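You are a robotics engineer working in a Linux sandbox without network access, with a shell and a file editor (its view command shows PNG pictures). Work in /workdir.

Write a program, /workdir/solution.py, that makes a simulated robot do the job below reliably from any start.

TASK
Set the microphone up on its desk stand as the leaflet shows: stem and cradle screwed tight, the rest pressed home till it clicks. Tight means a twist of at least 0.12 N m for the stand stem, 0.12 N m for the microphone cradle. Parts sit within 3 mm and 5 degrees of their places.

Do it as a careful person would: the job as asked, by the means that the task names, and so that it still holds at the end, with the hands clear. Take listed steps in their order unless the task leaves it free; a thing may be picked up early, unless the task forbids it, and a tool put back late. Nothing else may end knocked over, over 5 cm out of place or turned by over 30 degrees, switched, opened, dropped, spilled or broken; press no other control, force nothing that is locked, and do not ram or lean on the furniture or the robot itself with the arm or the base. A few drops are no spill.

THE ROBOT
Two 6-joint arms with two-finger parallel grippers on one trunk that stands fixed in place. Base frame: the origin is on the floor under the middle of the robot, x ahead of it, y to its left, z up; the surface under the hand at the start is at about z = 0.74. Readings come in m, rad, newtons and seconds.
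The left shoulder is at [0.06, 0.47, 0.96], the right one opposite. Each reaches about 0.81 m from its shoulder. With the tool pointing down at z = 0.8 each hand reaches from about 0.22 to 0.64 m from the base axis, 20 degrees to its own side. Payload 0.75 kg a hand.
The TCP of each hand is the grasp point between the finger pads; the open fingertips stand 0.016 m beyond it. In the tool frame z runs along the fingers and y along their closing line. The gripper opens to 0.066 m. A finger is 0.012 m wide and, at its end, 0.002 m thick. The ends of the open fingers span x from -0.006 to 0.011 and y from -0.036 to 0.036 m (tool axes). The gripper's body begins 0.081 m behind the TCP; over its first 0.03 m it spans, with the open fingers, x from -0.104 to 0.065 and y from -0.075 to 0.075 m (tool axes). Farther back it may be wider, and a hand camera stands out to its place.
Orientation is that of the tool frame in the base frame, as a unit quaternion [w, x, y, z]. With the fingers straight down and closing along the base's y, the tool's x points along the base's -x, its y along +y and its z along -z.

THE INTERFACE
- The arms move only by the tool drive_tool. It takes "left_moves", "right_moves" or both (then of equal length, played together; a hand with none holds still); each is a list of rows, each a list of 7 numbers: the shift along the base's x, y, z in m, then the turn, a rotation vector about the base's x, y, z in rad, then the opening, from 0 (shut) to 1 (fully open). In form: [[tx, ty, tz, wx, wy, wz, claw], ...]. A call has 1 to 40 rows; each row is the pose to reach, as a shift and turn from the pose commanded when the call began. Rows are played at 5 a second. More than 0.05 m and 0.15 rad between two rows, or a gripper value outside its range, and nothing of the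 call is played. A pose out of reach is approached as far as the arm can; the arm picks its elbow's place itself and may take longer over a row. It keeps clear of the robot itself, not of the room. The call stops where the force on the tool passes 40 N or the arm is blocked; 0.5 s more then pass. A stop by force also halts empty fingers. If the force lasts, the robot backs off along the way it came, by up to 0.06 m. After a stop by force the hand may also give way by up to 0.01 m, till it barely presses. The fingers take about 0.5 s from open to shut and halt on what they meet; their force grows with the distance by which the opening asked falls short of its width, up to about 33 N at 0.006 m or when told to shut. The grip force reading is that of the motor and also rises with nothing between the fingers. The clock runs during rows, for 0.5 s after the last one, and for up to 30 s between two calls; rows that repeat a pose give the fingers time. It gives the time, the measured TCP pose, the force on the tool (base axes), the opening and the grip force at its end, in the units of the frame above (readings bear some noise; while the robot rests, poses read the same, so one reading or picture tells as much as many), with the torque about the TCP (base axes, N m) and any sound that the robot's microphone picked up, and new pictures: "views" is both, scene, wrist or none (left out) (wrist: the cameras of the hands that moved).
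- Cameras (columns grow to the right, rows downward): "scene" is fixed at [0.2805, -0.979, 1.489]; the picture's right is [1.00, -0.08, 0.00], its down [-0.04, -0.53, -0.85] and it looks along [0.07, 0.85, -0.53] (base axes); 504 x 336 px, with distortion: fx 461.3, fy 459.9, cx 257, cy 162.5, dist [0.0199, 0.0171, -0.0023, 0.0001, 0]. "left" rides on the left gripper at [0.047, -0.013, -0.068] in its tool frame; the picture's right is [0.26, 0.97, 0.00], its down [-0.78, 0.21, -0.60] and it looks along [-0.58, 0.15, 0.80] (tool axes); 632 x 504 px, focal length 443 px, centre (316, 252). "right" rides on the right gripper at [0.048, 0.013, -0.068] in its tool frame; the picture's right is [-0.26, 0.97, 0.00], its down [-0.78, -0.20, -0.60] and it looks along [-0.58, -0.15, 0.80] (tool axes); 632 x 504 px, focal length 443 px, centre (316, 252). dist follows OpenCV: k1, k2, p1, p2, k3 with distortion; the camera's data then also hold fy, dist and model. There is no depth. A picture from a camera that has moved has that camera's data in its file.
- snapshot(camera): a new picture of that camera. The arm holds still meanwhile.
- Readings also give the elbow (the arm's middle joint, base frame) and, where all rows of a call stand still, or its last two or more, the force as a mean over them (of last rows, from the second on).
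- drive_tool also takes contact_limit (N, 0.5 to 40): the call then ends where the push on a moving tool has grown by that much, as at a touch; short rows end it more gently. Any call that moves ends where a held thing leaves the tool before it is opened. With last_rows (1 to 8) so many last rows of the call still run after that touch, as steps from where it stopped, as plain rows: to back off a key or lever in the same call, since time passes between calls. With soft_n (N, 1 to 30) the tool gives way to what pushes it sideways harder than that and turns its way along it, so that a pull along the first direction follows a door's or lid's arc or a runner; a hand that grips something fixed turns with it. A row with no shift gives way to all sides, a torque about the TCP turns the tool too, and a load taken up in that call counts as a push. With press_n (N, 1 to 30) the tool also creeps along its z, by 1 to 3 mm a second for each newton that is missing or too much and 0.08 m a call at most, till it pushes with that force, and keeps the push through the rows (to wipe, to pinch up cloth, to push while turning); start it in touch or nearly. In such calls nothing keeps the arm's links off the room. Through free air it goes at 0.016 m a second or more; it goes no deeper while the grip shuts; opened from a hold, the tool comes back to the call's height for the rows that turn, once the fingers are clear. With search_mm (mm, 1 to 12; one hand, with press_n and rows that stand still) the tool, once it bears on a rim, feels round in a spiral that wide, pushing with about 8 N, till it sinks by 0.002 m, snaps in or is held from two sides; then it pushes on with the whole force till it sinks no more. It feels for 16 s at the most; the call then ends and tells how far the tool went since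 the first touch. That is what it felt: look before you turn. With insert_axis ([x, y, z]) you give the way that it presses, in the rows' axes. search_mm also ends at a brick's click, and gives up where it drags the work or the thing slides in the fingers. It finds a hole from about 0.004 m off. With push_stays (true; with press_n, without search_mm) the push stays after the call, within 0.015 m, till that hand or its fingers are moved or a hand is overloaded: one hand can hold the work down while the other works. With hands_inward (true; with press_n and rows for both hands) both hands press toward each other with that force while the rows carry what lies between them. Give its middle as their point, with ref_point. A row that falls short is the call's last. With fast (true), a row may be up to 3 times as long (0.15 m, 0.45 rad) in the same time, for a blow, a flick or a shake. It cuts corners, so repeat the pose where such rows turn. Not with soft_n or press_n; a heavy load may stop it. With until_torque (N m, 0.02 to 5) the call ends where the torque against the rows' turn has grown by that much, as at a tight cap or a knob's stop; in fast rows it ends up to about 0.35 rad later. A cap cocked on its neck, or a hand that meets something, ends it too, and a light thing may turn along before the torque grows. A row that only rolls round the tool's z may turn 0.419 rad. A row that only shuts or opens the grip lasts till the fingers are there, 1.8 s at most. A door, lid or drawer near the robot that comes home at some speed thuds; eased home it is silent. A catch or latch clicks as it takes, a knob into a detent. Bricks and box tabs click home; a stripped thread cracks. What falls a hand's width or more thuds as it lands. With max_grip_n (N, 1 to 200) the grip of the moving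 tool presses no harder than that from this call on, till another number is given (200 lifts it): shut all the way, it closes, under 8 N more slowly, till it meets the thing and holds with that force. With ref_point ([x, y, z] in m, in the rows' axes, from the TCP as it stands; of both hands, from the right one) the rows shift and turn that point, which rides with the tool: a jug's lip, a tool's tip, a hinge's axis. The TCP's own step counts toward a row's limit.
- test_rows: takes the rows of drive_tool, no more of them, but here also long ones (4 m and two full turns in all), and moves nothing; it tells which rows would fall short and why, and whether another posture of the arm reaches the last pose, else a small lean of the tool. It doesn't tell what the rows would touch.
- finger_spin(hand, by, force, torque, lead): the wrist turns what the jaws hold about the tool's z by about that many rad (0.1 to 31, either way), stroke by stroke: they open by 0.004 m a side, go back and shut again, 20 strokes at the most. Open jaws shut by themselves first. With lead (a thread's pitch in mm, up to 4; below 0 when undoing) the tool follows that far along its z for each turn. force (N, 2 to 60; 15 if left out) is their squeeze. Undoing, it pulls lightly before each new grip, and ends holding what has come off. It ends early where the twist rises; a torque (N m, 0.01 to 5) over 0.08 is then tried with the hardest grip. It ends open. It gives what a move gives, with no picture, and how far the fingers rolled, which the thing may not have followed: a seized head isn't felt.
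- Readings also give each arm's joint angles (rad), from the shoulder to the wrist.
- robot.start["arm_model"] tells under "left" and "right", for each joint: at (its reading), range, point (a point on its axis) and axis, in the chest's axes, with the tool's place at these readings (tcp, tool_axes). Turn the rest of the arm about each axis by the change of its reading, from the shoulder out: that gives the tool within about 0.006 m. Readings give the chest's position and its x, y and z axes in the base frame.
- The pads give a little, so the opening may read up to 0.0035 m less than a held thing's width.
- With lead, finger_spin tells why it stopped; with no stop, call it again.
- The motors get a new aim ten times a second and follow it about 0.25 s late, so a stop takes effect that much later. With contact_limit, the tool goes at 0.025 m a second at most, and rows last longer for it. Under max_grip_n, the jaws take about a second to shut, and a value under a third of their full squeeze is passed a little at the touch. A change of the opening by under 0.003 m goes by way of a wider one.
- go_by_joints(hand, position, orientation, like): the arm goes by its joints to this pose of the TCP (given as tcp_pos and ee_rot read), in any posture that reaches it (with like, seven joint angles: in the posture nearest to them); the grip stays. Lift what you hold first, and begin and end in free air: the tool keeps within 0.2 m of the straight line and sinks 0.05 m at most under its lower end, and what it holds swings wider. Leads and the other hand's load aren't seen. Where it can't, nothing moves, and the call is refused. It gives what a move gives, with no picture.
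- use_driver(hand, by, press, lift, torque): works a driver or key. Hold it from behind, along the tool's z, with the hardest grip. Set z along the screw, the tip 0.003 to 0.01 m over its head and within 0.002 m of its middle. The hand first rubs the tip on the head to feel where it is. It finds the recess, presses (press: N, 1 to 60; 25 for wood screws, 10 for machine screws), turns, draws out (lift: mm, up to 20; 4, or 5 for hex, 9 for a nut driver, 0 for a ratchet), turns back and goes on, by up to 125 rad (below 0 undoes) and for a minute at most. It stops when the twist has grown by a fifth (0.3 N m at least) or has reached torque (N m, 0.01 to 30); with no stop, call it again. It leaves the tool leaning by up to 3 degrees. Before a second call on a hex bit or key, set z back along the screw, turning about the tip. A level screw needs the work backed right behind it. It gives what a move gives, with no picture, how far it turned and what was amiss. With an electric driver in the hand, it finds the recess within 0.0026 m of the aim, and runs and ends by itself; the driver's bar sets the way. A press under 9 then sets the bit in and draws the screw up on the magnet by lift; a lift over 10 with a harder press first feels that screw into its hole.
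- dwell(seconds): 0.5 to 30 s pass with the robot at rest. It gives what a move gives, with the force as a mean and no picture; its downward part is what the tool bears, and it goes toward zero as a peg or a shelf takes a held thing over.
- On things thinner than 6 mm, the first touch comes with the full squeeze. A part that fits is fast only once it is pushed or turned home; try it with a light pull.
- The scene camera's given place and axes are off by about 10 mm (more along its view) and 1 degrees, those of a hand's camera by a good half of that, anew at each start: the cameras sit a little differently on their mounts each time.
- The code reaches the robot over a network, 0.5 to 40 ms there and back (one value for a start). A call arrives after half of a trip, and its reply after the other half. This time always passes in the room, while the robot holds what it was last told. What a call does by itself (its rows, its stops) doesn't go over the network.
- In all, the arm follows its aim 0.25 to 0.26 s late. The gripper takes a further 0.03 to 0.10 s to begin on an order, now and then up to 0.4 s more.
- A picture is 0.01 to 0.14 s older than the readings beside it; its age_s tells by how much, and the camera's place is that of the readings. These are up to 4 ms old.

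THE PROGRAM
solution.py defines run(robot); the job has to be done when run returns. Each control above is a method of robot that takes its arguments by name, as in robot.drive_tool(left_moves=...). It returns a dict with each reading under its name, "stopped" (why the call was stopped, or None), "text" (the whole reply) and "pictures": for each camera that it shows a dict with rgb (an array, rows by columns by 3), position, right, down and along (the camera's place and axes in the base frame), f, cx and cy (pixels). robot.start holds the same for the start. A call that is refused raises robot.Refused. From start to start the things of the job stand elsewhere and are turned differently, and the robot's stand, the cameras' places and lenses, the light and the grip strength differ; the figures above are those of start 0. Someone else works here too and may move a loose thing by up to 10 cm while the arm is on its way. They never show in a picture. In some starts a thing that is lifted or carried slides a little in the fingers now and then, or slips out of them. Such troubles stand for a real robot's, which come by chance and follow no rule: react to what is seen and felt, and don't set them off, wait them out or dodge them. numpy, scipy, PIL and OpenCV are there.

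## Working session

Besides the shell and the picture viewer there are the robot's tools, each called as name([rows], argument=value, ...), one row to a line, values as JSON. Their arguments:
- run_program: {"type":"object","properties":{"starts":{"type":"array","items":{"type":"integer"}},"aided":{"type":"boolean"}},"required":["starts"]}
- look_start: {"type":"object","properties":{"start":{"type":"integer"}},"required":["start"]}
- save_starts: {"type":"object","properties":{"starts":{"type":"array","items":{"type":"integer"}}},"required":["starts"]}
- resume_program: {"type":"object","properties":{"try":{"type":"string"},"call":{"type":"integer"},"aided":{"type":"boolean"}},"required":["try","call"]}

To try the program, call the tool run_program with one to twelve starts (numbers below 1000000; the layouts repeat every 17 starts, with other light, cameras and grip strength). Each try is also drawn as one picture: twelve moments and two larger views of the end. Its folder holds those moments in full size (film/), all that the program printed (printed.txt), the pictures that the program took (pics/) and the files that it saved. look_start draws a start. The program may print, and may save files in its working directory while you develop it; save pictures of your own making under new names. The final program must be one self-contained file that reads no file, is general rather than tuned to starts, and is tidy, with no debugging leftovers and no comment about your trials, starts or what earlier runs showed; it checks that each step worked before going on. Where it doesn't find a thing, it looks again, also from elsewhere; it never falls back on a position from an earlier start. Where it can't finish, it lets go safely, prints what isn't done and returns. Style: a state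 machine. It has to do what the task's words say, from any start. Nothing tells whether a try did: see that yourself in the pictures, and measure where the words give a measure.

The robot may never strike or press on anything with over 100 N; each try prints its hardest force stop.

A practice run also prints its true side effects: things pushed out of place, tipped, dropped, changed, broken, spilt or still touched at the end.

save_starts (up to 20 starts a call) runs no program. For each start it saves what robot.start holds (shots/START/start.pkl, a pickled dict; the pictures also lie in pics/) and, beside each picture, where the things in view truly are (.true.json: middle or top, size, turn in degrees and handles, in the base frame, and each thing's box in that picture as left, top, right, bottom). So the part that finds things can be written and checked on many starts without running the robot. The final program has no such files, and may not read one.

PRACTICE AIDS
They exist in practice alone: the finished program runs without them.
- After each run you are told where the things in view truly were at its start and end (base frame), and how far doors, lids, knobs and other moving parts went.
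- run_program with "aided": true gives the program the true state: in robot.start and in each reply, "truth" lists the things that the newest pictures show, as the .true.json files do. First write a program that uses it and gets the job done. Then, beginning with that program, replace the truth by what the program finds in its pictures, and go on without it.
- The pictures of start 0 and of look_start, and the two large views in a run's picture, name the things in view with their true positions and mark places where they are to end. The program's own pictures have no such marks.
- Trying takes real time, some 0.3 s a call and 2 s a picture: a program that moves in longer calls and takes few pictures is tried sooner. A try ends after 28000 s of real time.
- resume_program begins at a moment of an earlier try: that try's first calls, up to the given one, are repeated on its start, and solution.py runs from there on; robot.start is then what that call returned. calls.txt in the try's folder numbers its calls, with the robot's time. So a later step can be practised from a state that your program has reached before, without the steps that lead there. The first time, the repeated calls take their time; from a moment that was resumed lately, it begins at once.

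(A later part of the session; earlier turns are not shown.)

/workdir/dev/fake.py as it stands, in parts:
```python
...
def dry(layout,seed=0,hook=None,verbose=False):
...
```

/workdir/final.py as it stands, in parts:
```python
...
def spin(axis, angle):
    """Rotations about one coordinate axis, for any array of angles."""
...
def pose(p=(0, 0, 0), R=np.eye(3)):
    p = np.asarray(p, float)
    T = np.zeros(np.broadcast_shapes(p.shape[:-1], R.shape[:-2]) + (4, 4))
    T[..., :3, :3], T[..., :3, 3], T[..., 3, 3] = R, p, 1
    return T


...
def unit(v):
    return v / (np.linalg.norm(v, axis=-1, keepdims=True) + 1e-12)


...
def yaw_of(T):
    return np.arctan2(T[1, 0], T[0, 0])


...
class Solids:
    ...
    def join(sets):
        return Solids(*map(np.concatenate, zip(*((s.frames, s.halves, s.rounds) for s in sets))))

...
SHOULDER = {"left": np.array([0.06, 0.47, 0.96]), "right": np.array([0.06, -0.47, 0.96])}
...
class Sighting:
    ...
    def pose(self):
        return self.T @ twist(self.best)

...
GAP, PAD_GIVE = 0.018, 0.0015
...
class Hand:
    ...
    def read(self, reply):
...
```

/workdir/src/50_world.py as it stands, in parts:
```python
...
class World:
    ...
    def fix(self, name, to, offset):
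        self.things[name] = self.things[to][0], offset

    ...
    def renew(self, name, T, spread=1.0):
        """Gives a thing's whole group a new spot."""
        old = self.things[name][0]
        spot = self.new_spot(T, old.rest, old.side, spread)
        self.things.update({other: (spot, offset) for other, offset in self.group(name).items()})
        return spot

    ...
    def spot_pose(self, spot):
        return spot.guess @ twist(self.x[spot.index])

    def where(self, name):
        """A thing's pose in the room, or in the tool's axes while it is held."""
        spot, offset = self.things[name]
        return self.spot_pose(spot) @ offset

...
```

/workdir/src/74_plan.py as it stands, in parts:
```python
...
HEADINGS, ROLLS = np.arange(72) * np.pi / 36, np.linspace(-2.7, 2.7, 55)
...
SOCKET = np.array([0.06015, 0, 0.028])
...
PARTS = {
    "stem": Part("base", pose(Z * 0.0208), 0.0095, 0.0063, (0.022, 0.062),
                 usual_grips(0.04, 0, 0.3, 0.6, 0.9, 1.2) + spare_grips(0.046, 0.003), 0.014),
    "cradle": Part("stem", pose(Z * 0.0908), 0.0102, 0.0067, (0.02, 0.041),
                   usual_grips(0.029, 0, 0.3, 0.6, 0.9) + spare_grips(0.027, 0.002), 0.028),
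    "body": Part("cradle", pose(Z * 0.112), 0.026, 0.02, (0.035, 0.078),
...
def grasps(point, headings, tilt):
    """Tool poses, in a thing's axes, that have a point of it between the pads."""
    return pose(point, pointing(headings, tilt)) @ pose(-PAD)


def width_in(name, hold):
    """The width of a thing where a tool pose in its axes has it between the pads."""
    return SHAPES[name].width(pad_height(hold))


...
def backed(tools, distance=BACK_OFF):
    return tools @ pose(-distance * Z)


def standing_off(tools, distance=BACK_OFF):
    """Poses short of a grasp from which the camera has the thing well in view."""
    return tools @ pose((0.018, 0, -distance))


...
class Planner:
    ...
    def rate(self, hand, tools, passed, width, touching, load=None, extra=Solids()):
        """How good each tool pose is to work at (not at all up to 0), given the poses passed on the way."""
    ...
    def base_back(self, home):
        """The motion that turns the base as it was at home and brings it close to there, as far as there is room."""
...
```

```bash
cd /workdir; cat o1.txt o2.txt | cut -c1-260; cat src/60_room.py | sed -n 1,120p
```

```text
0 0 FAIL 651s cpu 31s free -9 at finish shield ['g', 'finish', 'lower_load'] stroke l 2.9; put_base_back body; TROUBLE body:  no hand can take hold of the base; TROUBLE grille:  no hand can take up the grille; TROUBLE shield:  no hand can take up the shield; h
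1 0 OK 552s cpu 9s free 6 at press body ['g', 'press', 'lower'] stroke l 2.9; put_base_back body; hand_over shield; END 20mm 0deg
2 0 OK 541s cpu 9s free 6 at press body ['g', 'press', 'lower'] stroke l 2.9; put_base_back body; hand_over shield; END 20mm 0deg
3 0 FAIL 558s cpu 18s free -10 at finish shield ['finish', 'clear_out', 'withdraw'] draw_base_near stem; stroke r 2.9; stroke r 2.4; put_base_back body; TROUBLE body:  no hand can take hold of the base; put_base_back grille; TROUBLE grille:  no hand can take h
4 0 OK 540s cpu 10s free 6 at press body ['g', 'press', 'lower'] stroke r 2.9; put_base_back body; hand_over shield; END 20mm -0deg
5 0 OK 560s cpu 12s free 6 at hand_over shield ['hand_over', 'reach_for', 'travel'] stroke r 2.9; stroke r 2.6; put_base_back body; hand_over shield; END 20mm -0deg
6 0 OK 586s cpu 12s free 6 at press body ['g', 'press', 'lower'] draw_base_near stem; stroke r 2.9; put_base_back body; hand_over shield; END 25mm -0deg
7 0 OK 571s cpu 13s free 6 at press body ['g', 'press', 'lower'] draw_base_near stem; stroke r 2.9; put_base_back body; hand_over shield; END 23mm 0deg
8 0 OK 568s cpu 10s free 6 at press body ['g', 'press', 'lower'] stroke l 2.9; put_base_back body; hand_over shield; END 20mm 0deg
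9 0 OK 590s cpu 10s free 3 at start_thread cradle ['run', 'g', 'start_thread'] stroke r 2.9; stroke r 1.4; put_base_back body; hand_over shield; END 20mm -0deg
10 0 FAIL 546s cpu 41s free 6 at start_thread stem ['run', 'g', 'start_thread'] stroke r 2.9; put_base_back body; TROUBLE body:  no hand can take hold of the base; put_base_back grille; TROUBLE grille:  no hand can take hold of the base; TROUBLE shield:  no ha
11 0 OK 544s cpu 9s free 6 at press body ['g', 'press', 'lower'] stroke r 2.9; put_base_back body; hand_over shield; END 20mm -0deg
12 0 OK 568s cpu 9s free 6 at press body ['g', 'press', 'lower'] stroke l 2.9; put_base_back body; hand_over shield; END 20mm 0deg
13 0 OK 576s cpu 10s free 6 at press body ['g', 'press', 'lower'] stroke l 2.9; put_base_back body; hand_over shield; END 20mm -0deg
14 0 OK 549s cpu 8s free 6 at press body ['g', 'press', 'lower'] stroke l 2.9; put_base_back body; hand_over shield; END 20mm 0deg
0 0 OK 560s cpu 12s free 6 at press body ['g', 'press', 'lower'] stroke l 2.9; hand_over shield; END 30mm 0deg
1 0 OK 531s cpu 10s free 6 at press body ['g', 'press', 'lower'] stroke l 2.9; hand_over shield; END 30mm 0deg
2 0 OK 524s cpu 8s free 6 at press body ['g', 'press', 'lower'] stroke l 2.9; hand_over shield; END 30mm 0deg
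3 0 FAIL 561s cpu 17s free -13 at finish shield ['finish', 'clear_out', 'withdraw'] draw_base_near stem; stroke r 2.9; stroke r 2.4; put_base_back body; TROUBLE body:  no hand can take hold of the base; put_base_back grille; TROUBLE grille:  no hand can take h
4 0 OK 527s cpu 9s free 6 at press body ['g', 'press', 'lower'] stroke r 2.9; hand_over shield; END 30mm 0deg
5 0 OK 536s cpu 9s free 6 at press body ['g', 'press', 'lower'] stroke r 2.9; stroke r 2.6; hand_over shield; END 30mm 0deg
6 0 OK 584s cpu 10s free 4 at put_base_back body ['slide_base', 'settle', 'move'] draw_base_near stem; stroke r 2.9; put_base_back body; hand_over shield; END 25mm 0deg
7 0 OK 556s cpu 11s free 6 at press body ['g', 'press', 'lower'] draw_base_near stem; stroke r 2.9; hand_over shield; END 31mm 0deg
8 0 OK 540s cpu 10s free 6 at press body ['g', 'press', 'lower'] stroke l 2.9; hand_over shield; END 30mm 0deg
9 0 OK 575s cpu 10s free 3 at start_thread cradle ['run', 'g', 'start_thread'] stroke r 2.9; stroke r 1.4; hand_over shield; END 30mm 0deg
10 0 OK 546s cpu 11s free 6 at start_thread stem ['run', 'g', 'start_thread'] stroke r 2.9; hand_over shield; END 30mm 0deg
11 0 OK 536s cpu 10s free 6 at press body ['g', 'press', 'lower'] stroke r 2.9; hand_over shield; END 30mm 0deg
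12 0 OK 560s cpu 11s free 6 at press body ['g', 'press', 'lower'] stroke l 2.9; hand_over shield; END 30mm 0deg
13 0 OK 556s cpu 10s free 6 at press body ['g', 'press', 'lower'] stroke l 2.9; hand_over shield; END 30mm 0deg
14 0 OK 540s cpu 9s free 6 at press body ['g', 'press', 'lower'] stroke l 2.9; hand_over shield; END 30mm 0deg
15 0 OK 569s cpu 9s free 2 at put_base_back body ['reach_for', 'settle', 'move'] draw_base_near stem; stroke r 2.9; put_base_back body; hand_over shield; END 25mm -0deg
16 0 OK 583s cpu 11s free 3 at screw stem ['use', 'park', 'travel'] draw_base_near stem; stroke r 2.6; put_base_back body; hand_over shield; END 25mm 0deg
# ---------------------------------------------------------------- keeping clear of things

FINGER_BALLS = np.array([[1, 1, 12.5, 2.5], [7, 1, 12.5, 2.5], [-1, 3.5, 5, 4], [7, 3.5, 5, 4],
                         [-3, 6, -6, 6], [8, 6, -6, 6], [-6, 10.5, -22, 9], [8, 10.5, -22, 9],
                         [-9, 15, -40, 13], [9, 15, -40, 13], [-10, 14, -62, 14], [10, 14, -62, 14]]) * MM
BODY_BALLS = np.array([[x, y, -96, 16] for x in (-14, 14) for y in (-62, -38, -13, 13, 38, 62)]
                      + [[-83, 0, -105, 32], [-45, 0, -115, 26], [52, 0, -77, 22], [38, 0, -102, 20],
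                         [0, 0, -128, 36], [0, 0, -165, 34], [0, 0, -200, 34]]) * MM
LOAD_BALLS = {
    "stem": [[0, 0, 12, 15], [0, 0, 35, 10], [0, 0, 55, 10], [0, 0, 73, 9]],
    "cradle": [[0, 0, 12, 15], [0, 0, 31, 25]],
    "body": [[0, 0, z, 16] for z in (14, 36, 58, 80, 104)],
    "grille": [[0, 0, 17, 20], [0, 0, 34, 19]],
    "shield": ([[0, 0, 14, 7], [0, 0, 33, 11], [0, 0, 54, 11]] + [[0, 0, z, 6] for z in range(75, 170, 15)]
               + [[0, 34 * np.cos(a), 209 + 34 * np.sin(a), 9] for a in np.arange(14) * np.pi / 7]),
}
ROBOT_BODY = Solids([pose((-0.12, 0, 0.6)), pose((-0.2, 0, 1.2))] + [pose(p) for p in SHOULDER.values()],
                    [(0.3, 0.7, 0.235), (0.2, 0.25, 0.5), (0.08, 0.08, 0.12), (0.08, 0.08, 0.12)],
                    [False, False, True, True])
CLUTTER_CORNER, CLUTTER_STEP, CLUTTER_CELLS = np.array([0.1, -0.7, TABLE + 0.005]), 0.01, (80, 141, 34)


def travel_length(change):
    return np.linalg.norm(change * [0.6, 0.6, 0.45, 0.2, 0.2, 0.1], axis=-1)


def passable_part(a, b, passable):
    """The postures on the straight way from a to b up to the first that is not passable, and whether b is reached."""
    Q = np.linspace(a, b, 2 + int(travel_length(b - a) / 0.012))[1:]
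    good = passable(Q)
    return Q[:np.argmin(np.r_[good, False])], good.all()


def connect(ends, targets, passable):
    """Grows a tree of ways from each end toward the targets. Returns the first way on which they meet, or None."""
    trees = [[[end]] for end in ends]

    def grow(tree, target):
        way = tree[np.argmin(travel_length(np.array([way[-1] for way in tree]) - target))]
        Q, reached = passable_part(way[-1], target, passable)
        Q = Q if reached else Q[:len(Q) * 3 // 4]
        tree += [way + [q] for q in Q[::-8]]
        return way + list(Q[-1:]), reached

    for i, target in enumerate([ends[0], *targets]):
        one, _ = grow(trees[i % 2], target)
        other, met = grow(trees[1 - i % 2], one[-1])
        if met:
            return (one + other[-2::-1])[::-1 if i % 2 else 1]
    return None


def shorten(path, passable):
    """Cuts the corners of a way."""
    points = [q for a, b in zip(path, path[1:]) for q in np.linspace(a, b, 2 + int(travel_length(b - a) / 0.05))[1:]]
    short = [path[0]]
    while points:
        far = next((i for i in range(len(points) - 1, 0, -1) if passable_part(short[-1], points[i], passable)[1]), 0)
        short.append(points[far])
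        points = points[far + 1:]
    return short


class Room:
    """Distances from an arm to the table, the job's things, the other arm and whatever else stands about."""

    def __init__(self, world):
        self.world, self.hands, self.clutter, self.free = world, {}, None, False
        self.random = np.random.default_rng(1)

    def map_clutter(self, views):
        """Counts as taken each cell up to 0.18 m over the table that no view saw wholly against bare wood.

        The space round the job's own things is left out.
        """
        world = self.world
        cells = CLUTTER_CORNER + CLUTTER_STEP * grid(*map(np.arange, CLUTTER_CELLS[:2] + (18,)))
        mapped = [name for name in world.things
                  if self.clutter is not None and not self.is_cluttered(name, world.where(name))]
        to_things = np.concatenate([*map(world.solids(mapped).distance, np.array_split(cells, 20))])
        self.free |= (to_things < 0.03) | (cells[:, 0] < 0.22)
        for view in views:
            near = apply(inverse(world.camera(view)), cells)
            bare = cv2.morphologyEx(np.uint8(view.wood()), cv2.MORPH_OPEN, round_kernel(4))
            bare = cv2.distanceTransform(cv2.morphologyEx(bare, cv2.MORPH_CLOSE, round_kernel(2)), cv2.DIST_L2, 3)
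            radius, shown = view.lookup(bare, view.project(near))
            self.free |= (radius * near[:, 2] / view.focal > 0.7 * CLUTTER_STEP) & shown & (near[:, 2] > 0.05)
        height = (np.cumsum(self.free.reshape(CLUTTER_CELLS[:2] + (18,)), 2) == 0).sum(2)
        height = ndimage.grey_closing(ndimage.grey_opening(height, 2), 4)
        taken = np.arange(CLUTTER_CELLS[2]) < height[..., None]
        self.clutter = (ndimage.distance_transform_edt(~taken) - ndimage.distance_transform_edt(taken)) * CLUTTER_STEP

    def to_clutter(self, points):
        """The distance from points to the space that is not known to be free."""
        if self.clutter is None:
            return points[..., 2] - (TABLE + 0.26)
        index = (points.reshape(-1, 3) - CLUTTER_CORNER).T / CLUTTER_STEP
        distance = ndimage.map_coordinates(self.clutter, index, order=1, mode="nearest")
        return (distance + np.maximum(index[2] - CLUTTER_CELLS[2], 0) * CLUTTER_STEP).reshape(points.shape[:-1])

    def is_cluttered(self, name, T):
        """Whether a thing at T would be where the table was not seen bare."""
        return self.clutter is not None and self.to_clutter(np.r_[SHAPES[name].middle(T)[:2], TABLE]) < 0

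    def arm_solids(self, side, q, width):
        """An arm from its elbow on, as boxes and a cylinder."""
        T, points, _ = chain(side, q + self.world.zeros(side))
        along = unit(points[4] - points[2])
        forearm = pose((points[2] + points[4]) / 2, rot(unit(np.cross(Z, along)) * np.arccos(along[2])))
        blocks = np.array([[2, -2, 13, 14, 17], [0, -50, 22, 28, 31], [-20, -105, 96, 78, 30],
                           [50, -80, 25, 25, 25], [0, -175, 38, 38, 60]]) * MM
        blocks[:2, 3] += width / 2
        solids = Solids([*(T @ pose(blocks[:, :1] * X + blocks[:, 1:2] * Z)), forearm],
                        [*blocks[:, 2:], (0.04, 0.04, 0.18)], [False] * 5 + [True])
        return solids.placed(self.world.stand(side))

    def other_hand(self, side):
        return next(hand for hand in self.hands.values() if hand.side != side)

    def other_arm(self, side):
```

```bash
cd /workdir; cat src/72_scout.py; sed -n 1,142p src/30_shapes.py
```

```text
# ---------------------------------------------------------------- finding the things

WORK_MIDDLE = np.array([0.46, 0.0, TABLE])
WORK_SPAN = (0.24, 0.32)


def turned(step, end=2 * np.pi):
    return pose(R=spin(2, np.arange(0, end, step)))


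class Scout:
    """Chooses where to look from, and finds the things."""

    def __init__(self, world, room, hands):
        self.world, self.room, self.hands = world, room, hands
        self.random = np.random.default_rng(2)

    def park(self, hand):
        side = np.sign(SHOULDER[hand.side][1])
        goal = hand.joints(pose((0.26, 0.48 * side, TABLE + 0.37), pointing(-0.9 * side, 0.2)), np.zeros(6))
        if np.abs(goal - hand.q).max() > 0.1:
            hand.travel(goal)

    def use(self, hand):
        """Gets the other hand out of the way."""
        self.park(self.room.other_hand(hand.side))
        return hand

    def overviews(self, hand, aim, ranges, count=4000):
        """Clear postures from which the camera looks down at about the aim."""
        toward = aim - SHOULDER[hand.side]
        heading = np.arctan2(toward[1], toward[0]) + self.random.uniform(-1.3, 1.3, count)
        along = pointing(heading, self.random.uniform(0.15, 0.85, count))[..., 2]
        R = pointing(heading, np.arccos(-along[:, 2]), self.random.uniform(-1.1, 1.1, count))
        R = R @ spin(2, yaw_of(self.world.mount(hand.side)))
        distance = self.random.uniform(*ranges, (count, 1))
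        eyes = aim + self.random.normal(size=(count, 3)) * [0.2, 0.2, 0] * distance - along * distance
        Q = hand.joints(pose(eyes, R) @ inverse(self.world.mount(hand.side)), np.zeros(6))[eyes[:, 0] > 0.2]
        Q = Q[within_range(Q) & (Q[:, 4] > 0.35) & (np.abs(Q[:, 3]) < 1.3) & (Q[:, 2] > 0.55)][:600]
        return Q[self.room.clearance(hand.side, Q, hand.width, hand.load, extra=self.room.unsure()) > 0.025]

    def tour(self, hand, aim, cells, seen, count, ranges):
        """Takes pictures of the aim from unlike postures, covering the cells that were seen least."""
        if not hand.load and hand.claw < 1:
            hand.grip(FULL_OPENING)
        Q = self.overviews(hand, aim, ranges)
        if not len(Q):
            return []
        tools = self.world.tool(hand.side, Q)
        covered = hand.sees(tools, cells)
        centred = hand.sees(tools, aim + grid([-0.05, 0.05], [-0.05, 0.05], [0.01])).mean(1)
        views, weight = [], [2, 2, 1.5, 1.5, 1.5, 0.7]
        for _ in range(count):
            earlier = np.array([view.q for view in self.world.views[-20:] if view.side == hand.side] + [hand.q])
            unlike = np.linalg.norm((Q[:, None] - earlier) * weight, axis=2)
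            gain = covered @ 0.5 ** seen / (0.5 ** seen).sum()
            best = np.argmax(2 * gain + 0.5 * np.minimum(unlike.min(1), 1.6) - 0.12 * unlike[:, -1] + 2 * centred)
            hand.travel(Q[best])
            views.append(hand.view())
            seen += covered[best]
        return views

    def survey(self):
        """Looks the table over with both hands, corrects the arms' readings and finds the things."""
        world = self.world
        world.forget()
        aim, views = WORK_MIDDLE, []
        offsets = grid(*(np.linspace(-s, s, 9) for s in WORK_SPAN), [0.03])
        seen = np.zeros(len(offsets))
        for hand in self.hands.values():
            self.use(hand)
            own = []
            for count in (2, 5):
                own += self.tour(hand, aim, aim * [0, 1, 0] + WORK_MIDDLE + offsets, seen, count, (0.34, 0.52))
                discs = [(world.camera(view) @ disc.T)[:3, 3]
                         for view in views + own if (disc := world.spot_disc(view))]
                aim = np.r_[np.median(discs, 0)[:2], TABLE] if discs else aim
            if not world.fit_mount(own):
                raise Trouble(f"the {hand.side} camera does not show its fingers")
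            views += own
        agreed = world.anchor(views)
        if min(sum(view.side == side for view in agreed) for side in self.hands) < 4:
            raise Missing("base")
        place = world.where("base")[:3, 3]
        del world.things["base"]
        world.put("base", world.search(SHAPES["base"], views, turned(0.1), place[None])[0], spread=FRESH)
        world.observe(views)
        middle = WORK_MIDDLE + place * Y
        for name in ("shield", "cradle", "grille", "body", "stem"):
            world.lost[name] = middle, dict.fromkeys([name] + ["holder"] * (name == "shield"), pose())
            fit = self.best_fit(name, views, [self.standing(name, views, middle, WORK_SPAN)])
            self.adopt(name, views, fit, CLEARLY_SEEN)
        world.observe(views, (3,))
        self.room.map_clutter(views)

    def standing(self, name, views, middle, span):
        """The likeliest pose of a thing that stands upright within span of the middle, and what it rests on."""
        world = self.world
        rough = SHAPES[{"shield": "rod", "base": "disc"}.get(name, name)]
        T, = world.search(rough, views, pose()[None], world.free_places(middle, span, 0.004))
        if rough is not SHAPES[name]:
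            turns = turned(0.05)
            if name == "shield":
                turns = pose(R=spin(2, yaw_of(world.where("base")) - np.pi / 2)) @ turned(0.05, np.pi)
            T, = world.search(SHAPES[name], views, turns, T[:3, 3] + grid(*[[-0.002, 0, 0.002]] * 2, [0]))
        return T, ON_TABLE if T[2, 3] == TABLE else FALLEN

    def guesses(self, name, views, middle, span):
        """The ways in which a missing thing may have come to rest: upright, in its holder, on the stand or fallen."""
        world, shape = self.world, SHAPES[name]
        yield self.standing(name, views, middle, span)
        if name == "shield" and "holder" in world.things:
            yield world.where("holder"), ON_STAND
        if name in PARTS and "base" in world.things and PARTS[name].partner in world.group("base"):
            heights = grid([0], [0], np.arange(0, PARTS[name].entry + 0.003, 0.002))
            yield world.search(shape, views, world.where("base")[None] @ PARTS[name].seat, heights)[0], ON_STAND
        for pitch in FALLEN_PITCHES.get(name, ()):
            stances = turned(0.26 if pitch < np.pi else 7) @ shape.stance(pitch)
            for T in world.search(shape, views, stances, world.free_places(middle, span, 0.006), 5, 6):
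                yield world.polish(shape, views, T, self.random), FALLEN

    def best_fit(self, name, views, guesses):
        """Fits a missing thing to the views from each guess. Returns the best fit's quality, pose and rest."""
        world, fits = self.world, []
        known = dict(world.things)
        for T, rest in guesses:
            self.suppose(name, views, T, rest)
            T = world.where(name)
            fits.append(((world.shows(views, name) or 0) - 0.08 * self.room.is_cluttered(name, T), T, rest))
            world.things = dict(known)
        world.observe(views, (4,))
        return max(fits, key=lambda fit: fit[0])

    def suppose(self, name, views, T, rest):
        world = self.world
        world.put(name, T, rest, spread=FRESH if rest == ON_TABLE else 4)
        for other, offset in world.lost[name][1].items():
            if rest == ON_TABLE or name == "base":
                world.fix(other, name, offset)
        world.observe(views, (5, 4))

    def adopt(self, name, views, fit, least):
        """Notes a missing thing's place if the fit's quality is at least so good."""
        if fit[0] > least:
            self.suppose(name, views, *fit[1:])
            del self.world.lost[name]
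        return fit[0] > least

    def look_round(self, name, aim, span, count, ranges, turn=0):
        """Takes pictures of the table about an aim and fits a missing thing to them. Returns the views and the fit."""
        hands = sorted(self.hands.values(),
                       key=lambda hand: (bool(hand.load), np.linalg.norm(SHOULDER[hand.side] - aim)))
        cells = aim + grid(*[np.linspace(-span, span, 7)] * 2, [0.03])
        views = self.tour(self.use(hands[turn]), aim, cells, np.zeros(len(cells)), count, ranges)
        if not views:
            return views, (0,)
        self.world.observe(views)
        return views, self.best_fit(name, views, self.guesses(name, views, aim, (span, span)))

    def find(self, name):
        """Looks for a missing thing, from farther afield each time, and checks from close by what looks like it."""
        middle = np.r_[self.world.lost[name][0][:2], TABLE]
        for attempt, span in enumerate((0.15, 0.22, 0.35)):
            views, fit = self.look_round(name, middle, span, 3 + attempt, (0.3 + 0.03 * attempt, 0.48), attempt % 2)
            if fit[0] > SEEN:
                place = SHAPES[name].middle(fit[1])
                self.world.lost[name] = np.r_[place[:2], self.world.lost[name][0][2]], self.world.lost[name][1]
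                if fit[0] < SURELY_SEEN or fit[2] == FALLEN:
                    near = 0.18 + SHAPES[name].height / 2
                    close, check = self.look_round(name, np.r_[place[:2], TABLE], 0.036, 3, (near, near + 0.1))
                    views, fit = views + close, check if close else fit
                if self.adopt(name, views, fit, (SEEN + CLEARLY_SEEN) / 2):
                    return self.room.map_clutter(views)
        raise NotFound(f"the {name} cannot be found")

    def inspect(self, name):
        """Looks at a part on the stand from two sides, and whether the things about are still in their places."""
        world, T = self.world, self.world.where(name)
        hand = min(self.hands.values(), key=lambda hand: np.linalg.norm(hand.tool[:3, 3] - T[:3, 3]))
        points = np.vstack([T[:3, 3] + grid([0], [0], [0, 0.05]),
                            apply(world.where("base"), grid([-0.04, 0.06], [-0.04, 0.04], [0.01]))])
        views = self.tour(hand, points[:3].mean(0), points, np.zeros(len(points)), 2, (0.24, 0.34))
        if not views:
            raise Trouble(f"the {name} cannot be looked at")
        on_base = inverse(world.where("base")) @ T
        on_base[:2, 3] = PARTS[name].seat[:2, 3]
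        for view in views[::-1] * bool(PARTS[name].turning_height):
            world.refit(view, "base", WIDE_SWIVELS)
        self.fit(views[0], "base")
        world.renew(name, world.where("base") @ on_base)
        self.fit(views[0], name)
        world.observe(views, (4, 3))
        if (world.shows(views, name) or 0) < SEEN:
            raise Missing(name)
        for other in set(world.things) - {"holder", name, *world.group("base")}:
            if (world.shows(views, other) or 1) < SEEN / 2:
                world.lose(other, world.where(other)[:3, 3])

    def peek(self, hand, T, name, points):
        """Looks past the load at points of a thing, from a clear pose near to a tool pose."""
        shift = self.random.normal(size=(3000, 3)) * self.random.uniform(0, 0.06, (3000, 1))
        pitch, yaw = self.random.uniform(-0.1, 0.7, 3000), self.random.normal(size=3000) * 0.15
        tools = pose(T[:3, 3] + shift, spin(2, yaw) @ T[:3, :3] @ spin(1, pitch))
        Q = hand.joints(tools, hand.joints(T, np.zeros(6)))
        steep = np.minimum(unit((tools @ self.world.mount(hand.side))[:, :3, 3] - points.mean(0))[:, 2], 0.8)
        score = hand.sees(tools, points).mean(1) + 1.2 * steep
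        score -= 3 * np.linalg.norm(shift, axis=1) + 0.4 * np.hypot(pitch, yaw)
        best = np.argsort(np.where(within_range(Q) & (Q[:, 2] > 0.5), -score, 9))[:400]
        clear = self.room.clearance(hand.side, Q[best], hand.width, hand.load) > 0.015
        if not clear.any():
            raise Trouble(f"the {name} cannot be looked at")
        hand.travel(Q[best[clear][0]])
        self.glance(hand, name, hand.load[0])

    def glance(self, hand, *names):
        """Takes a close picture and fits a thing to it, and the others named if they are in view."""
        view = hand.view()
        self.fit(view, *names)
        return view

    def fit(self, view, *names):
        for name in names:
            if (name == names[0] or self.world.in_view(view, name)) and not self.world.refit(view, name):
                raise Missing(name)
# ---------------------------------------------------------------- the parts (sizes in mm, z up from the foot)

STEP, DARK_LINE, RED_LINE, MESH = range(4)
DISC_TOP = 0.013


def along_line(a, b, spacing):
    count = max(2, int(np.linalg.norm(b - a) / spacing))
    return a + (np.arange(count)[:, None] + 0.5) / count * (b - a), np.tile(unit(b - a), (count, 1))


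class Shape:
    """A part's solids, and the edges that it shows in a picture. A plain outline has to fit so much better."""

    def __init__(self, spacing=2.5, silhouette=False, plain=1.0):
        self.spacing, self.silhouette, self.plain = spacing * MM, silhouette, plain
        self.solids = Solids()
        self.edges, self.sides, self.tubes, self.cap = [], [], [], None

    @property
    def height(self):
        return self.solids.spans()[1].max()

    def middle(self, T):
        return T[..., :3, 3] + self.height / 2 * T[..., :3, 2]

    def width(self, z):
        low, high = self.solids.spans()
        return 2 * self.solids.halves[(low <= z) & (z <= high), 1].max(initial=0)

    def stance(self, pitch):
        """The pose in which it rests at z = 0 when tipped by a pitch, with its middle over the origin."""
        T = pose(R=spin(1, pitch)) @ pose(-self.height / 2 * Z)
        return shifted(T, -self.solids.placed(T).spans()[0].min() * Z)

    def ring(self, r, z, kind=STEP):
        angle = np.linspace(0, 2 * np.pi, max(12, int(2 * np.pi * r * MM / self.spacing)), endpoint=False)
        axes = spin(2, angle)
        self.edges.append(((axes[..., 0] * r + Z * z) * MM, axes[..., 1], kind))
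        return self

    def line(self, a, b):
        self.edges.append((*along_line(np.array(a) * MM, np.array(b) * MM, self.spacing), STEP))
        return self

    def cylinder(self, r, low, high, rims=(True, True), kind=STEP):
        self.solids += Solids([pose(Z * (low + high) / 2 * MM)], np.array([r, r, (high - low) / 2]) * MM, [True])
        self.sides.append((r * MM, low * MM, high * MM, kind))
        for z, shown in zip((low, high), rims):
            if shown:
                self.ring(r, z, kind)
        return self

    def box(self, low, high):
        low, high = np.array(low), np.array(high)
        self.solids += Solids([pose((low + high) / 2 * MM)], (high - low) / 2 * MM, [False])
        for corner in grid(*zip(low, high)):
            for axis in np.flatnonzero(corner == low):
                self.line(corner, corner + np.eye(3)[axis] * (high - low))
        return self

    def block(self, depth, width, low, high, r):
        """An upright block whose edges are rounded."""
        middle, halves = Z * (low + high) / 2 * MM, np.array([depth, width, high - low]) / 2 * MM
        self.solids += Solids([pose(middle)], halves - 0.3 * r * MM, [False])
        for signs in grid(*[[-1, 1]] * 3):
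            for axis in np.eye(3)[signs < 0]:
                ends = middle + np.array([signs, signs + 2 * axis]) * (halves - r * MM)
                self.tubes.append((*along_line(*ends, self.spacing), r * MM, np.diag(signs * (1 - axis))))
        return self

    def dome(self, r, low, high):
        """A cap of mesh."""
        self.cap = np.array([r, r, high - low]) * MM, Z * low * MM
        for angle in (0.45, 0.8, 1.2):
            half = np.array([r * np.cos(angle)] * 2 + [(high - low) * np.sin(angle) / 2]) * MM
            self.solids += Solids([pose(Z * (low * MM + half[2]))], half, [True])
        return self

    def disc(self, r, tube, z):
        """An upright disc that faces along x, with a round rim."""
        axes = spin(0, np.linspace(0, 2 * np.pi, 60, endpoint=False))
        self.tubes.append(((axes[..., 1] * (r - tube) + Z * z) * MM, axes[..., 2], tube * MM, axes[:, None, :, 1]))
        self.solids += Solids([pose(Z * z * MM, spin(1, np.pi / 2))], np.array([r - 1, r - 1, tube / 2]) * MM, [True])
        return self

    def outline(self, eye):
        """Points on the edges that the eye can see, with their directions and kinds."""
        edges = list(self.edges)
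        for r, low, high, kind in self.sides:
            for sign in (-1, 1):
                angle = np.arctan2(eye[1], eye[0]) + sign * np.arccos(min(1, r / np.hypot(*eye[:2])))
                foot = r * np.array([np.cos(angle), np.sin(angle), 0])
                edges.append((*along_line(foot + Z * low, foot + Z * high, self.spacing), kind))
        if self.cap:
            size, middle = self.cap
            far = np.linalg.norm((eye - middle) / size)
            toward = (eye - middle) / size / far
            across = unit(np.cross(Z, toward))
            over = np.cross(toward, across)
            angle = np.linspace(0.15, np.pi - 0.15, 20)[:, None]
            rim = toward / far + np.sqrt(max(0, 1 - far ** -2)) * (across * np.cos(angle) + over * np.sin(angle))
            edges.append((rim * size + middle, unit((over * np.cos(angle) - across * np.sin(angle)) * size), MESH))
        for core, tangents, r, outward in self.tubes:
            across = unit(np.cross(tangents, core - eye))
            for side in (across, -across):
                outer = ((outward * side[:, None]).sum(2) >= 0).all(1)
                edges.append(((core + r * side)[outer], tangents[outer], STEP))
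        points, tangents, kinds = zip(*edges)
        points, tangents, kinds = np.vstack(points), np.vstack(tangents), np.repeat(kinds, [len(p) for p in points])
        seen = ~self.solids.hides(eye, 2 * points - eye if self.silhouette else points)
        return points[seen], tangents[seen], kinds[seen]


def base_shape():
    shape = Shape(3.5).cylinder(55, 3, 13).box((49.5, -10.8, 3), (70.8, 10.8, 35.6))
    shape.cylinder(5.05, 20.8, 29, (True, False)).cylinder(4, 29, 31, (False, True))
    hole = [(56.5, -5.6, 35.6), (63.8, -5.6, 35.6), (63.8, 5.6, 35.6), (56.5, 5.6, 35.6)]
    for i in range(4):
        shape.line(hole[i - 1], hole[i])
    return shape


SHAPES = {
    "disc": Shape(3.5, silhouette=True).cylinder(55, 3, 13),
    "base": base_shape(),
    "stem": (Shape(2).cylinder(14.1, 0, 15.6).cylinder(8.95, 15.6, 69.4).cylinder(4.85, 69.4, 78, (False, False))
             .cylinder(4, 78, 81, (False, True)).ring(4.5, 0)),
    "cradle": (Shape().cylinder(14.5, 0, 18, (True, False)).cylinder(22, 18, 46).ring(14.85, 46)
               .ring(4.7, 0).ring(22.35, 27.15, RED_LINE).ring(22.35, 38.15, RED_LINE)),
    "body": (Shape().cylinder(15, 0, 84.7).cylinder(12, 84.7, 94.6, (False, True))
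             .cylinder(3, 94.6, 106.5, (False, False)).cylinder(8, 106.5, 117.5, (True, False))
             .ring(5.9, 118.8).ring(15.1, 39.7, DARK_LINE).ring(15.1, 73.7, DARK_LINE)),
    "grille": (Shape(2).cylinder(18.45, 0, 12.1, (True, False)).ring(18.45, 12.1, MESH).ring(12, 0)
               .cylinder(18, 12.1, 41.7, (False, False), MESH).dome(18, 41.7, 53)),
    "holder": Shape().box((-23.9, -23.9, 0), (23.9, 23.9, 23.9)),
    "rod": Shape().cylinder(8.7, 24, 64, (False, False)).cylinder(3.5, 64, 167, (False, False)),
    "shield": (Shape(plain=1.5).block(6, 10, 8, 26, 0.5).block(15.95, 15.95, 24, 64, 2)
               .cylinder(3.5, 64, 167, (False, False)).disc(41.9, 3.9, 209.2)),
}
FALLEN_PITCHES = {"stem": (1.668,), "cradle": (np.pi / 2, 1.12, np.pi), "body": (np.pi / 2,),
                  "grille": (np.pi / 2, np.pi), "shield": (1.593,)}
```

```bash
cd /workdir; export OMP_NUM_THREADS=1 OPENBLAS_NUM_THREADS=1; cat > dev/dr.py <<'E'
__name__='x';exec(open('/workdir/dev/fake.py').read())
class Stop(BaseException): pass
for L in eval(sys.argv[1]):
    def hook(job,n,rng,notes):
        w=job.world
        if n=='check' and job.name=='cradle':
            T0=w.where('base');C0=w.where('cradle');w.fix('cradle','base',PARTS['cradle'].seat)
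            for yaw,d in ((-.5,.02),(-.3,.01),(0,.03)):
                T=T0;sh=SHOULDER[job.hand.side]-T[:3,3];sh=unit(sh*[1,1,0])*d
                M=pose(T[:3,3]+sh,spin(2,yaw))@pose(-T[:3,3])
                w.renew('base',M@T0)
                mo=job.planner.base_back(w.spot_pose(job.home))
                print('L',L,'yaw',yaw,'base',w.where('base')[:2,3].round(3),'motion',((mo@w.where('base'))-w.where('base'))[:2,3].round(3),round(yaw_of(mo),2))
                tilts=(-.85,-.6,-.35,-.1,.1,.35,.6,.85,1.1)
                holds=np.vstack([grasps(SOCKET,HEADINGS[::18],t) for t in tilts]);tools=w.where('base')@holds
                op=width_in('base',holds[0])+GAP
                for h in job.hands.values():
                    s0=job.planner.rate(h,tools,(standing_off(tools),),op,('base',))
                    s=job.planner.rate(h,tools,(standing_off(tools),mo@tools,mo@backed(tools)),op,('base',))
                    print('   ',h.side[0],' '.join('%.2f/%d:%.1f,%.1f'%(tilts[i//4],i%4,s0[i],s[i]) for i in np.flatnonzero(s0>0)))
            raise Stop
    try: dry(L,0,hook)
    except Stop: pass
E
sed -i 's/print(\(.L.,L,.*\))$/print(\1,file=sys.stderr)/; s/print(\(.   .,h.side.*\))$/print(\1,file=sys.stderr)/' dev/dr.py; python dev/dr.py '[0,3,10,15,16,6]' 2>&1 | cut -c1-220; sed -n 120,203p src/60_room.py
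```

```text
L 0 yaw -0.5 base [0.428 0.014] motion [0. 0.] 0.5
    r -0.60/1:0.4,-9.0 0.60/3:0.4,-9.0
    l 
L 0 yaw -0.3 base [0.434 0.022] motion [0. 0.] 0.3
    r 
    l 
L 0 yaw 0 base [0.422 0.006] motion [0.003 0.004] 0.0
    r -0.60/0:0.9,0.9 0.60/2:0.7,0.6 0.85/2:0.4,0.4
    l 
L 3 yaw -0.5 base [ 0.465 -0.089] motion [0.005 0.004] 0.5
    r -0.85/1:0.3,-9.0 -0.60/1:0.7,-9.0 0.60/3:0.3,-9.0
    l 
L 3 yaw -0.3 base [ 0.473 -0.082] motion [0. 0.] 0.3
    r -0.60/1:0.2,-9.0
    l 
L 3 yaw 0 base [ 0.458 -0.096] motion [0.012 0.01 ] 0.0
    r 
    l 
L 10 yaw -0.5 base [ 0.426 -0.084] motion [0. 0.] 0.5
    r 
    l 
L 10 yaw -0.3 base [ 0.433 -0.077] motion [ 0. -0.] 0.3
    r -0.60/1:0.7,-9.0 0.60/3:0.3,-9.0
    l 
L 10 yaw 0 base [ 0.419 -0.092] motion [0.003 0.004] 0.0
    r -0.60/1:0.6,-9.0
    l 
L 15 yaw -0.5 base [ 0.446 -0.064] motion [0.026 0.027] 0.5
    r -0.85/1:0.4,-9.0 -0.85/3:0.3,-9.0 -0.60/1:0.7,-9.0 0.60/3:0.3,-9.0 0.85/1:0.6,-9.0
    l -0.85/3:0.3,-9.0 0.85/1:0.5,-9.0
L 15 yaw -0.3 base [ 0.453 -0.057] motion [0.019 0.019] 0.3
    r -0.60/1:0.3,-9.0
    l 
L 15 yaw 0 base [ 0.439 -0.072] motion [0.033 0.034] 0.0
    r 0.60/2:0.1,0.1
    l 
L 16 yaw -0.5 base [ 0.417 -0.045] motion [0.006 0.007] 0.5
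    r -0.85/0:0.2,-9.0 -0.85/1:0.4,-9.0 -0.85/3:0.3,0.3 -0.60/0:0.2,0.2 -0.60/1:0.7,-9.0 -0.60/3:0.7,-9.0 0.60/1:0.4,-9.0 0.60/2:0.2,0.2 0.60/3:0.3,-9.0 0.85/1:0.9,0.3 0.85/2:1.0,1.0 0.85/3:0.6,-9.0
    l -0.85/3:0.3,-9.0 -0.60/3:0.6,-9.0 0.60/1:0.4,-9.0 0.85/1:0.9,-9.0
L 16 yaw -0.3 base [ 0.424 -0.038] motion [0. 0.] 0.3
    r -0.85/0:0.2,-9.0 -0.85/3:0.3,0.3 -0.60/0:0.7,0.7 -0.60/1:0.6,-9.0 -0.60/3:0.7,0.7 0.60/1:0.4,0.4 0.60/2:0.7,0.7 0.60/3:0.3,-9.0 0.85/1:0.9,0.9 0.85/2:1.1,1.1
    l -0.85/3:0.3,-9.0 -0.60/3:0.4,-9.0 0.60/1:0.4,-9.0 0.85/1:0.5,-9.0
L 16 yaw 0 base [ 0.411 -0.053] motion [0.013 0.014] -0.0
    r -0.85/3:0.3,-9.0 -0.60/0:0.4,0.4 -0.60/3:0.6,-9.0 0.60/1:0.4,-9.0 0.60/2:0.7,0.2 0.85/1:0.9,-9.0
    l 
L 6 yaw -0.5 base [ 0.417 -0.045] motion [0.006 0.007] 0.5
    r -0.85/1:0.4,-9.0 -0.85/3:0.3,0.3 -0.60/1:0.7,-9.0 -0.60/3:0.7,-9.0 0.60/1:0.4,-9.0 0.60/3:0.3,-9.0 0.85/1:0.9,0.3 0.85/3:0.6,-9.0
    l -0.85/3:0.3,-9.0 -0.60/3:0.6,-9.0 0.60/1:0.4,-9.0 0.85/1:0.9,-9.0
L 6 yaw -0.3 base [ 0.424 -0.038] motion [0. 0.] 0.3
    r -0.85/0:0.2,-9.0 -0.85/3:0.3,0.3 -0.60/0:0.7,0.7 -0.60/1:0.6,-9.0 -0.60/3:0.7,0.7 0.60/1:0.4,0.4 0.60/2:0.7,0.7 0.60/3:0.3,-9.0 0.85/1:0.9,0.9 0.85/2:0.7,0.7
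    l -0.85/3:0.3,-9.0 -0.60/3:0.4,-9.0 0.60/1:0.4,-9.0 0.85/1:0.5,-9.0
L 6 yaw 0 base [ 0.411 -0.053] motion [0.013 0.014] -0.0
    r -0.85/3:0.3,-9.0 -0.60/0:0.4,0.4 -0.60/3:0.6,-9.0 0.60/1:0.4,-9.0 0.60/2:0.7,0.2 0.85/1:0.9,-9.0
    l 
    def other_arm(self, side):
        """The other arm as it stands, with what it holds."""
        hand = self.other_hand(side)
        solids = self.arm_solids(hand.side, hand.q, hand.width)
        return solids + SHAPES[hand.load[0]].solids.placed(hand.tool @ hand.load[1]) if hand.load else solids

    def unsure(self):
        """The space in which the missing things may stand."""
        lost = self.world.lost.values()
        heights = [max(offset[2, 3] + SHAPES[name].height for name, offset in group.items()) for _, group in lost]
        return Solids([pose(place) for place, _ in lost], [(0.14, 0.14, h) for h in heights], [True] * len(lost))

    def clearance(self, side, Q, width, load=None, touching=(), extra=Solids()):
        """The least distance to any obstacle in each posture.

        load is a held thing's name and its pose in the tool's axes. The fingers' ends and the load may
        come near the things named in touching, and near the table if "table" is among them.
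        """
        world = self.world
        good = within_range(Q)
        out = np.full(len(Q), -1.0)
        if not good.any():
            return out
        T, points, _ = chain(side, Q[good] + world.zeros(side))
        finger = FINGER_BALLS + [0, width / 2, 0, 0]
        balls = np.vstack([finger, finger * [1, -1, 1, 1], BODY_BALLS])
        is_load = np.zeros(len(balls), bool)
        if load:
            held = np.array(LOAD_BALLS[load[0]]) * MM
            balls = np.vstack([balls, np.c_[apply(load[1], held[:, :3]), held[:, 3]]])
            is_load = np.arange(len(balls)) >= len(is_load)
        forearm = points[:, 4:5] + np.linspace(0.15, 1, 6)[:, None] * (points[:, 2:3] - points[:, 4:5])
        centres = apply(world.stand(side), np.concatenate([apply(T, balls[:, :3]), forearm], 1))
        radii, is_load = np.r_[balls[:, 3], [0.036] * 6], np.r_[is_load, [False] * 6]
        may_touch = is_load | np.r_[balls[:, 2] > -0.05, [False] * 6]
        distance = centres[..., 2] - TABLE
        if "table" in touching:
            distance[:, may_touch] = np.where(is_load, 1, radii + 0.005 + 2 * (distance - radii))[:, may_touch]
        away = [*touching, load and load[0]]
        touched = [name for name in world.things if name not in touching or name == away[-1]]
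        for solids, which in ((world.solids(away) + ROBOT_BODY + extra, slice(None)),
                              (world.solids(touched), ~may_touch)):
            some = centres[:, which]
            to_solids = solids.distance(some.reshape(-1, 3)).reshape(some.shape[:2])
            distance[:, which] = np.minimum(distance[:, which], to_solids)
        out[good] = (np.minimum(distance, self.to_clutter(centres) + 0.01 * may_touch) - radii).min(1)
        return out

    def detours(self, side, ends, count):
        """Random postures about the way between two, most of them higher and nearer to the shoulder."""
        world, random = self.world, self.random
        along = np.clip(random.uniform(-0.3, 1.3, (count, 1)), 0, 1)
        Q = ends[0] + along * (ends[1] - ends[0])
        first, last = world.tool(side, ends)
        turn = unrot(last[:3, :3] @ first[:3, :3].T)
        T = pose(first[:3, 3] + along * (last - first)[:3, 3], np.array([rot(a * turn) for a in along]) @ first[:3, :3])
        T[::2] = world.tool(side, Q[::2])
        reach = random.uniform(0.02, 0.3, (count, 1))
        shift = reach * unit(random.normal(size=(count, 3)) * 0.7 + Z * 0.8
                             + 0.4 * unit(SHOULDER[side] - T[:, :3, 3]) - 0.4 * T[:, :3, 2])
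        yaw, pitch = random.normal(size=(2, count)) * reach[:, 0] * 2
        Q = world.joints(side, pose(T[:, :3, 3] + shift, spin(2, yaw) @ T[:, :3, :3] @ spin(1, pitch / 2)), Q)
        return Q[within_range(Q)]

    def route(self, side, start, goal, width, load=None):
        """Postures between which straight moves of the joints are clear, or None. A load is tipped little."""
        world = self.world
        ends = np.array([np.clip(start, JOINT_LOW + 1e-3, JOINT_HIGH - 1e-3), goal])
        tools = world.tool(side, ends)
        extra = self.other_arm(side) + self.unsure()
        at_ends = self.clearance(side, ends, width, load, (), extra)

        def passable(Q):
            T = world.tool(side, Q)
            gone = np.linalg.norm(T[:, None, :3, 3] - tools[:, :3, 3], axis=2)
            needed = np.minimum(margin, (at_ends - 0.002 + 8 * margin * gone).min(1))
            good = self.clearance(side, Q, width, load, (), extra) >= needed
            return good & (lean_of(T @ load[1]) < lean_of(tools @ load[1]).max() + tip) if load else good

        for margin, tip in ((0.018, 0.35), (0.018, 0.8), (0.01, 1.6)):
            Q = self.detours(side, ends, 600)
            if path := connect(ends, Q[passable(Q)][:200], passable):
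                return shorten(shorten(path, passable)[::-1], passable)[::-1]
        return None
```

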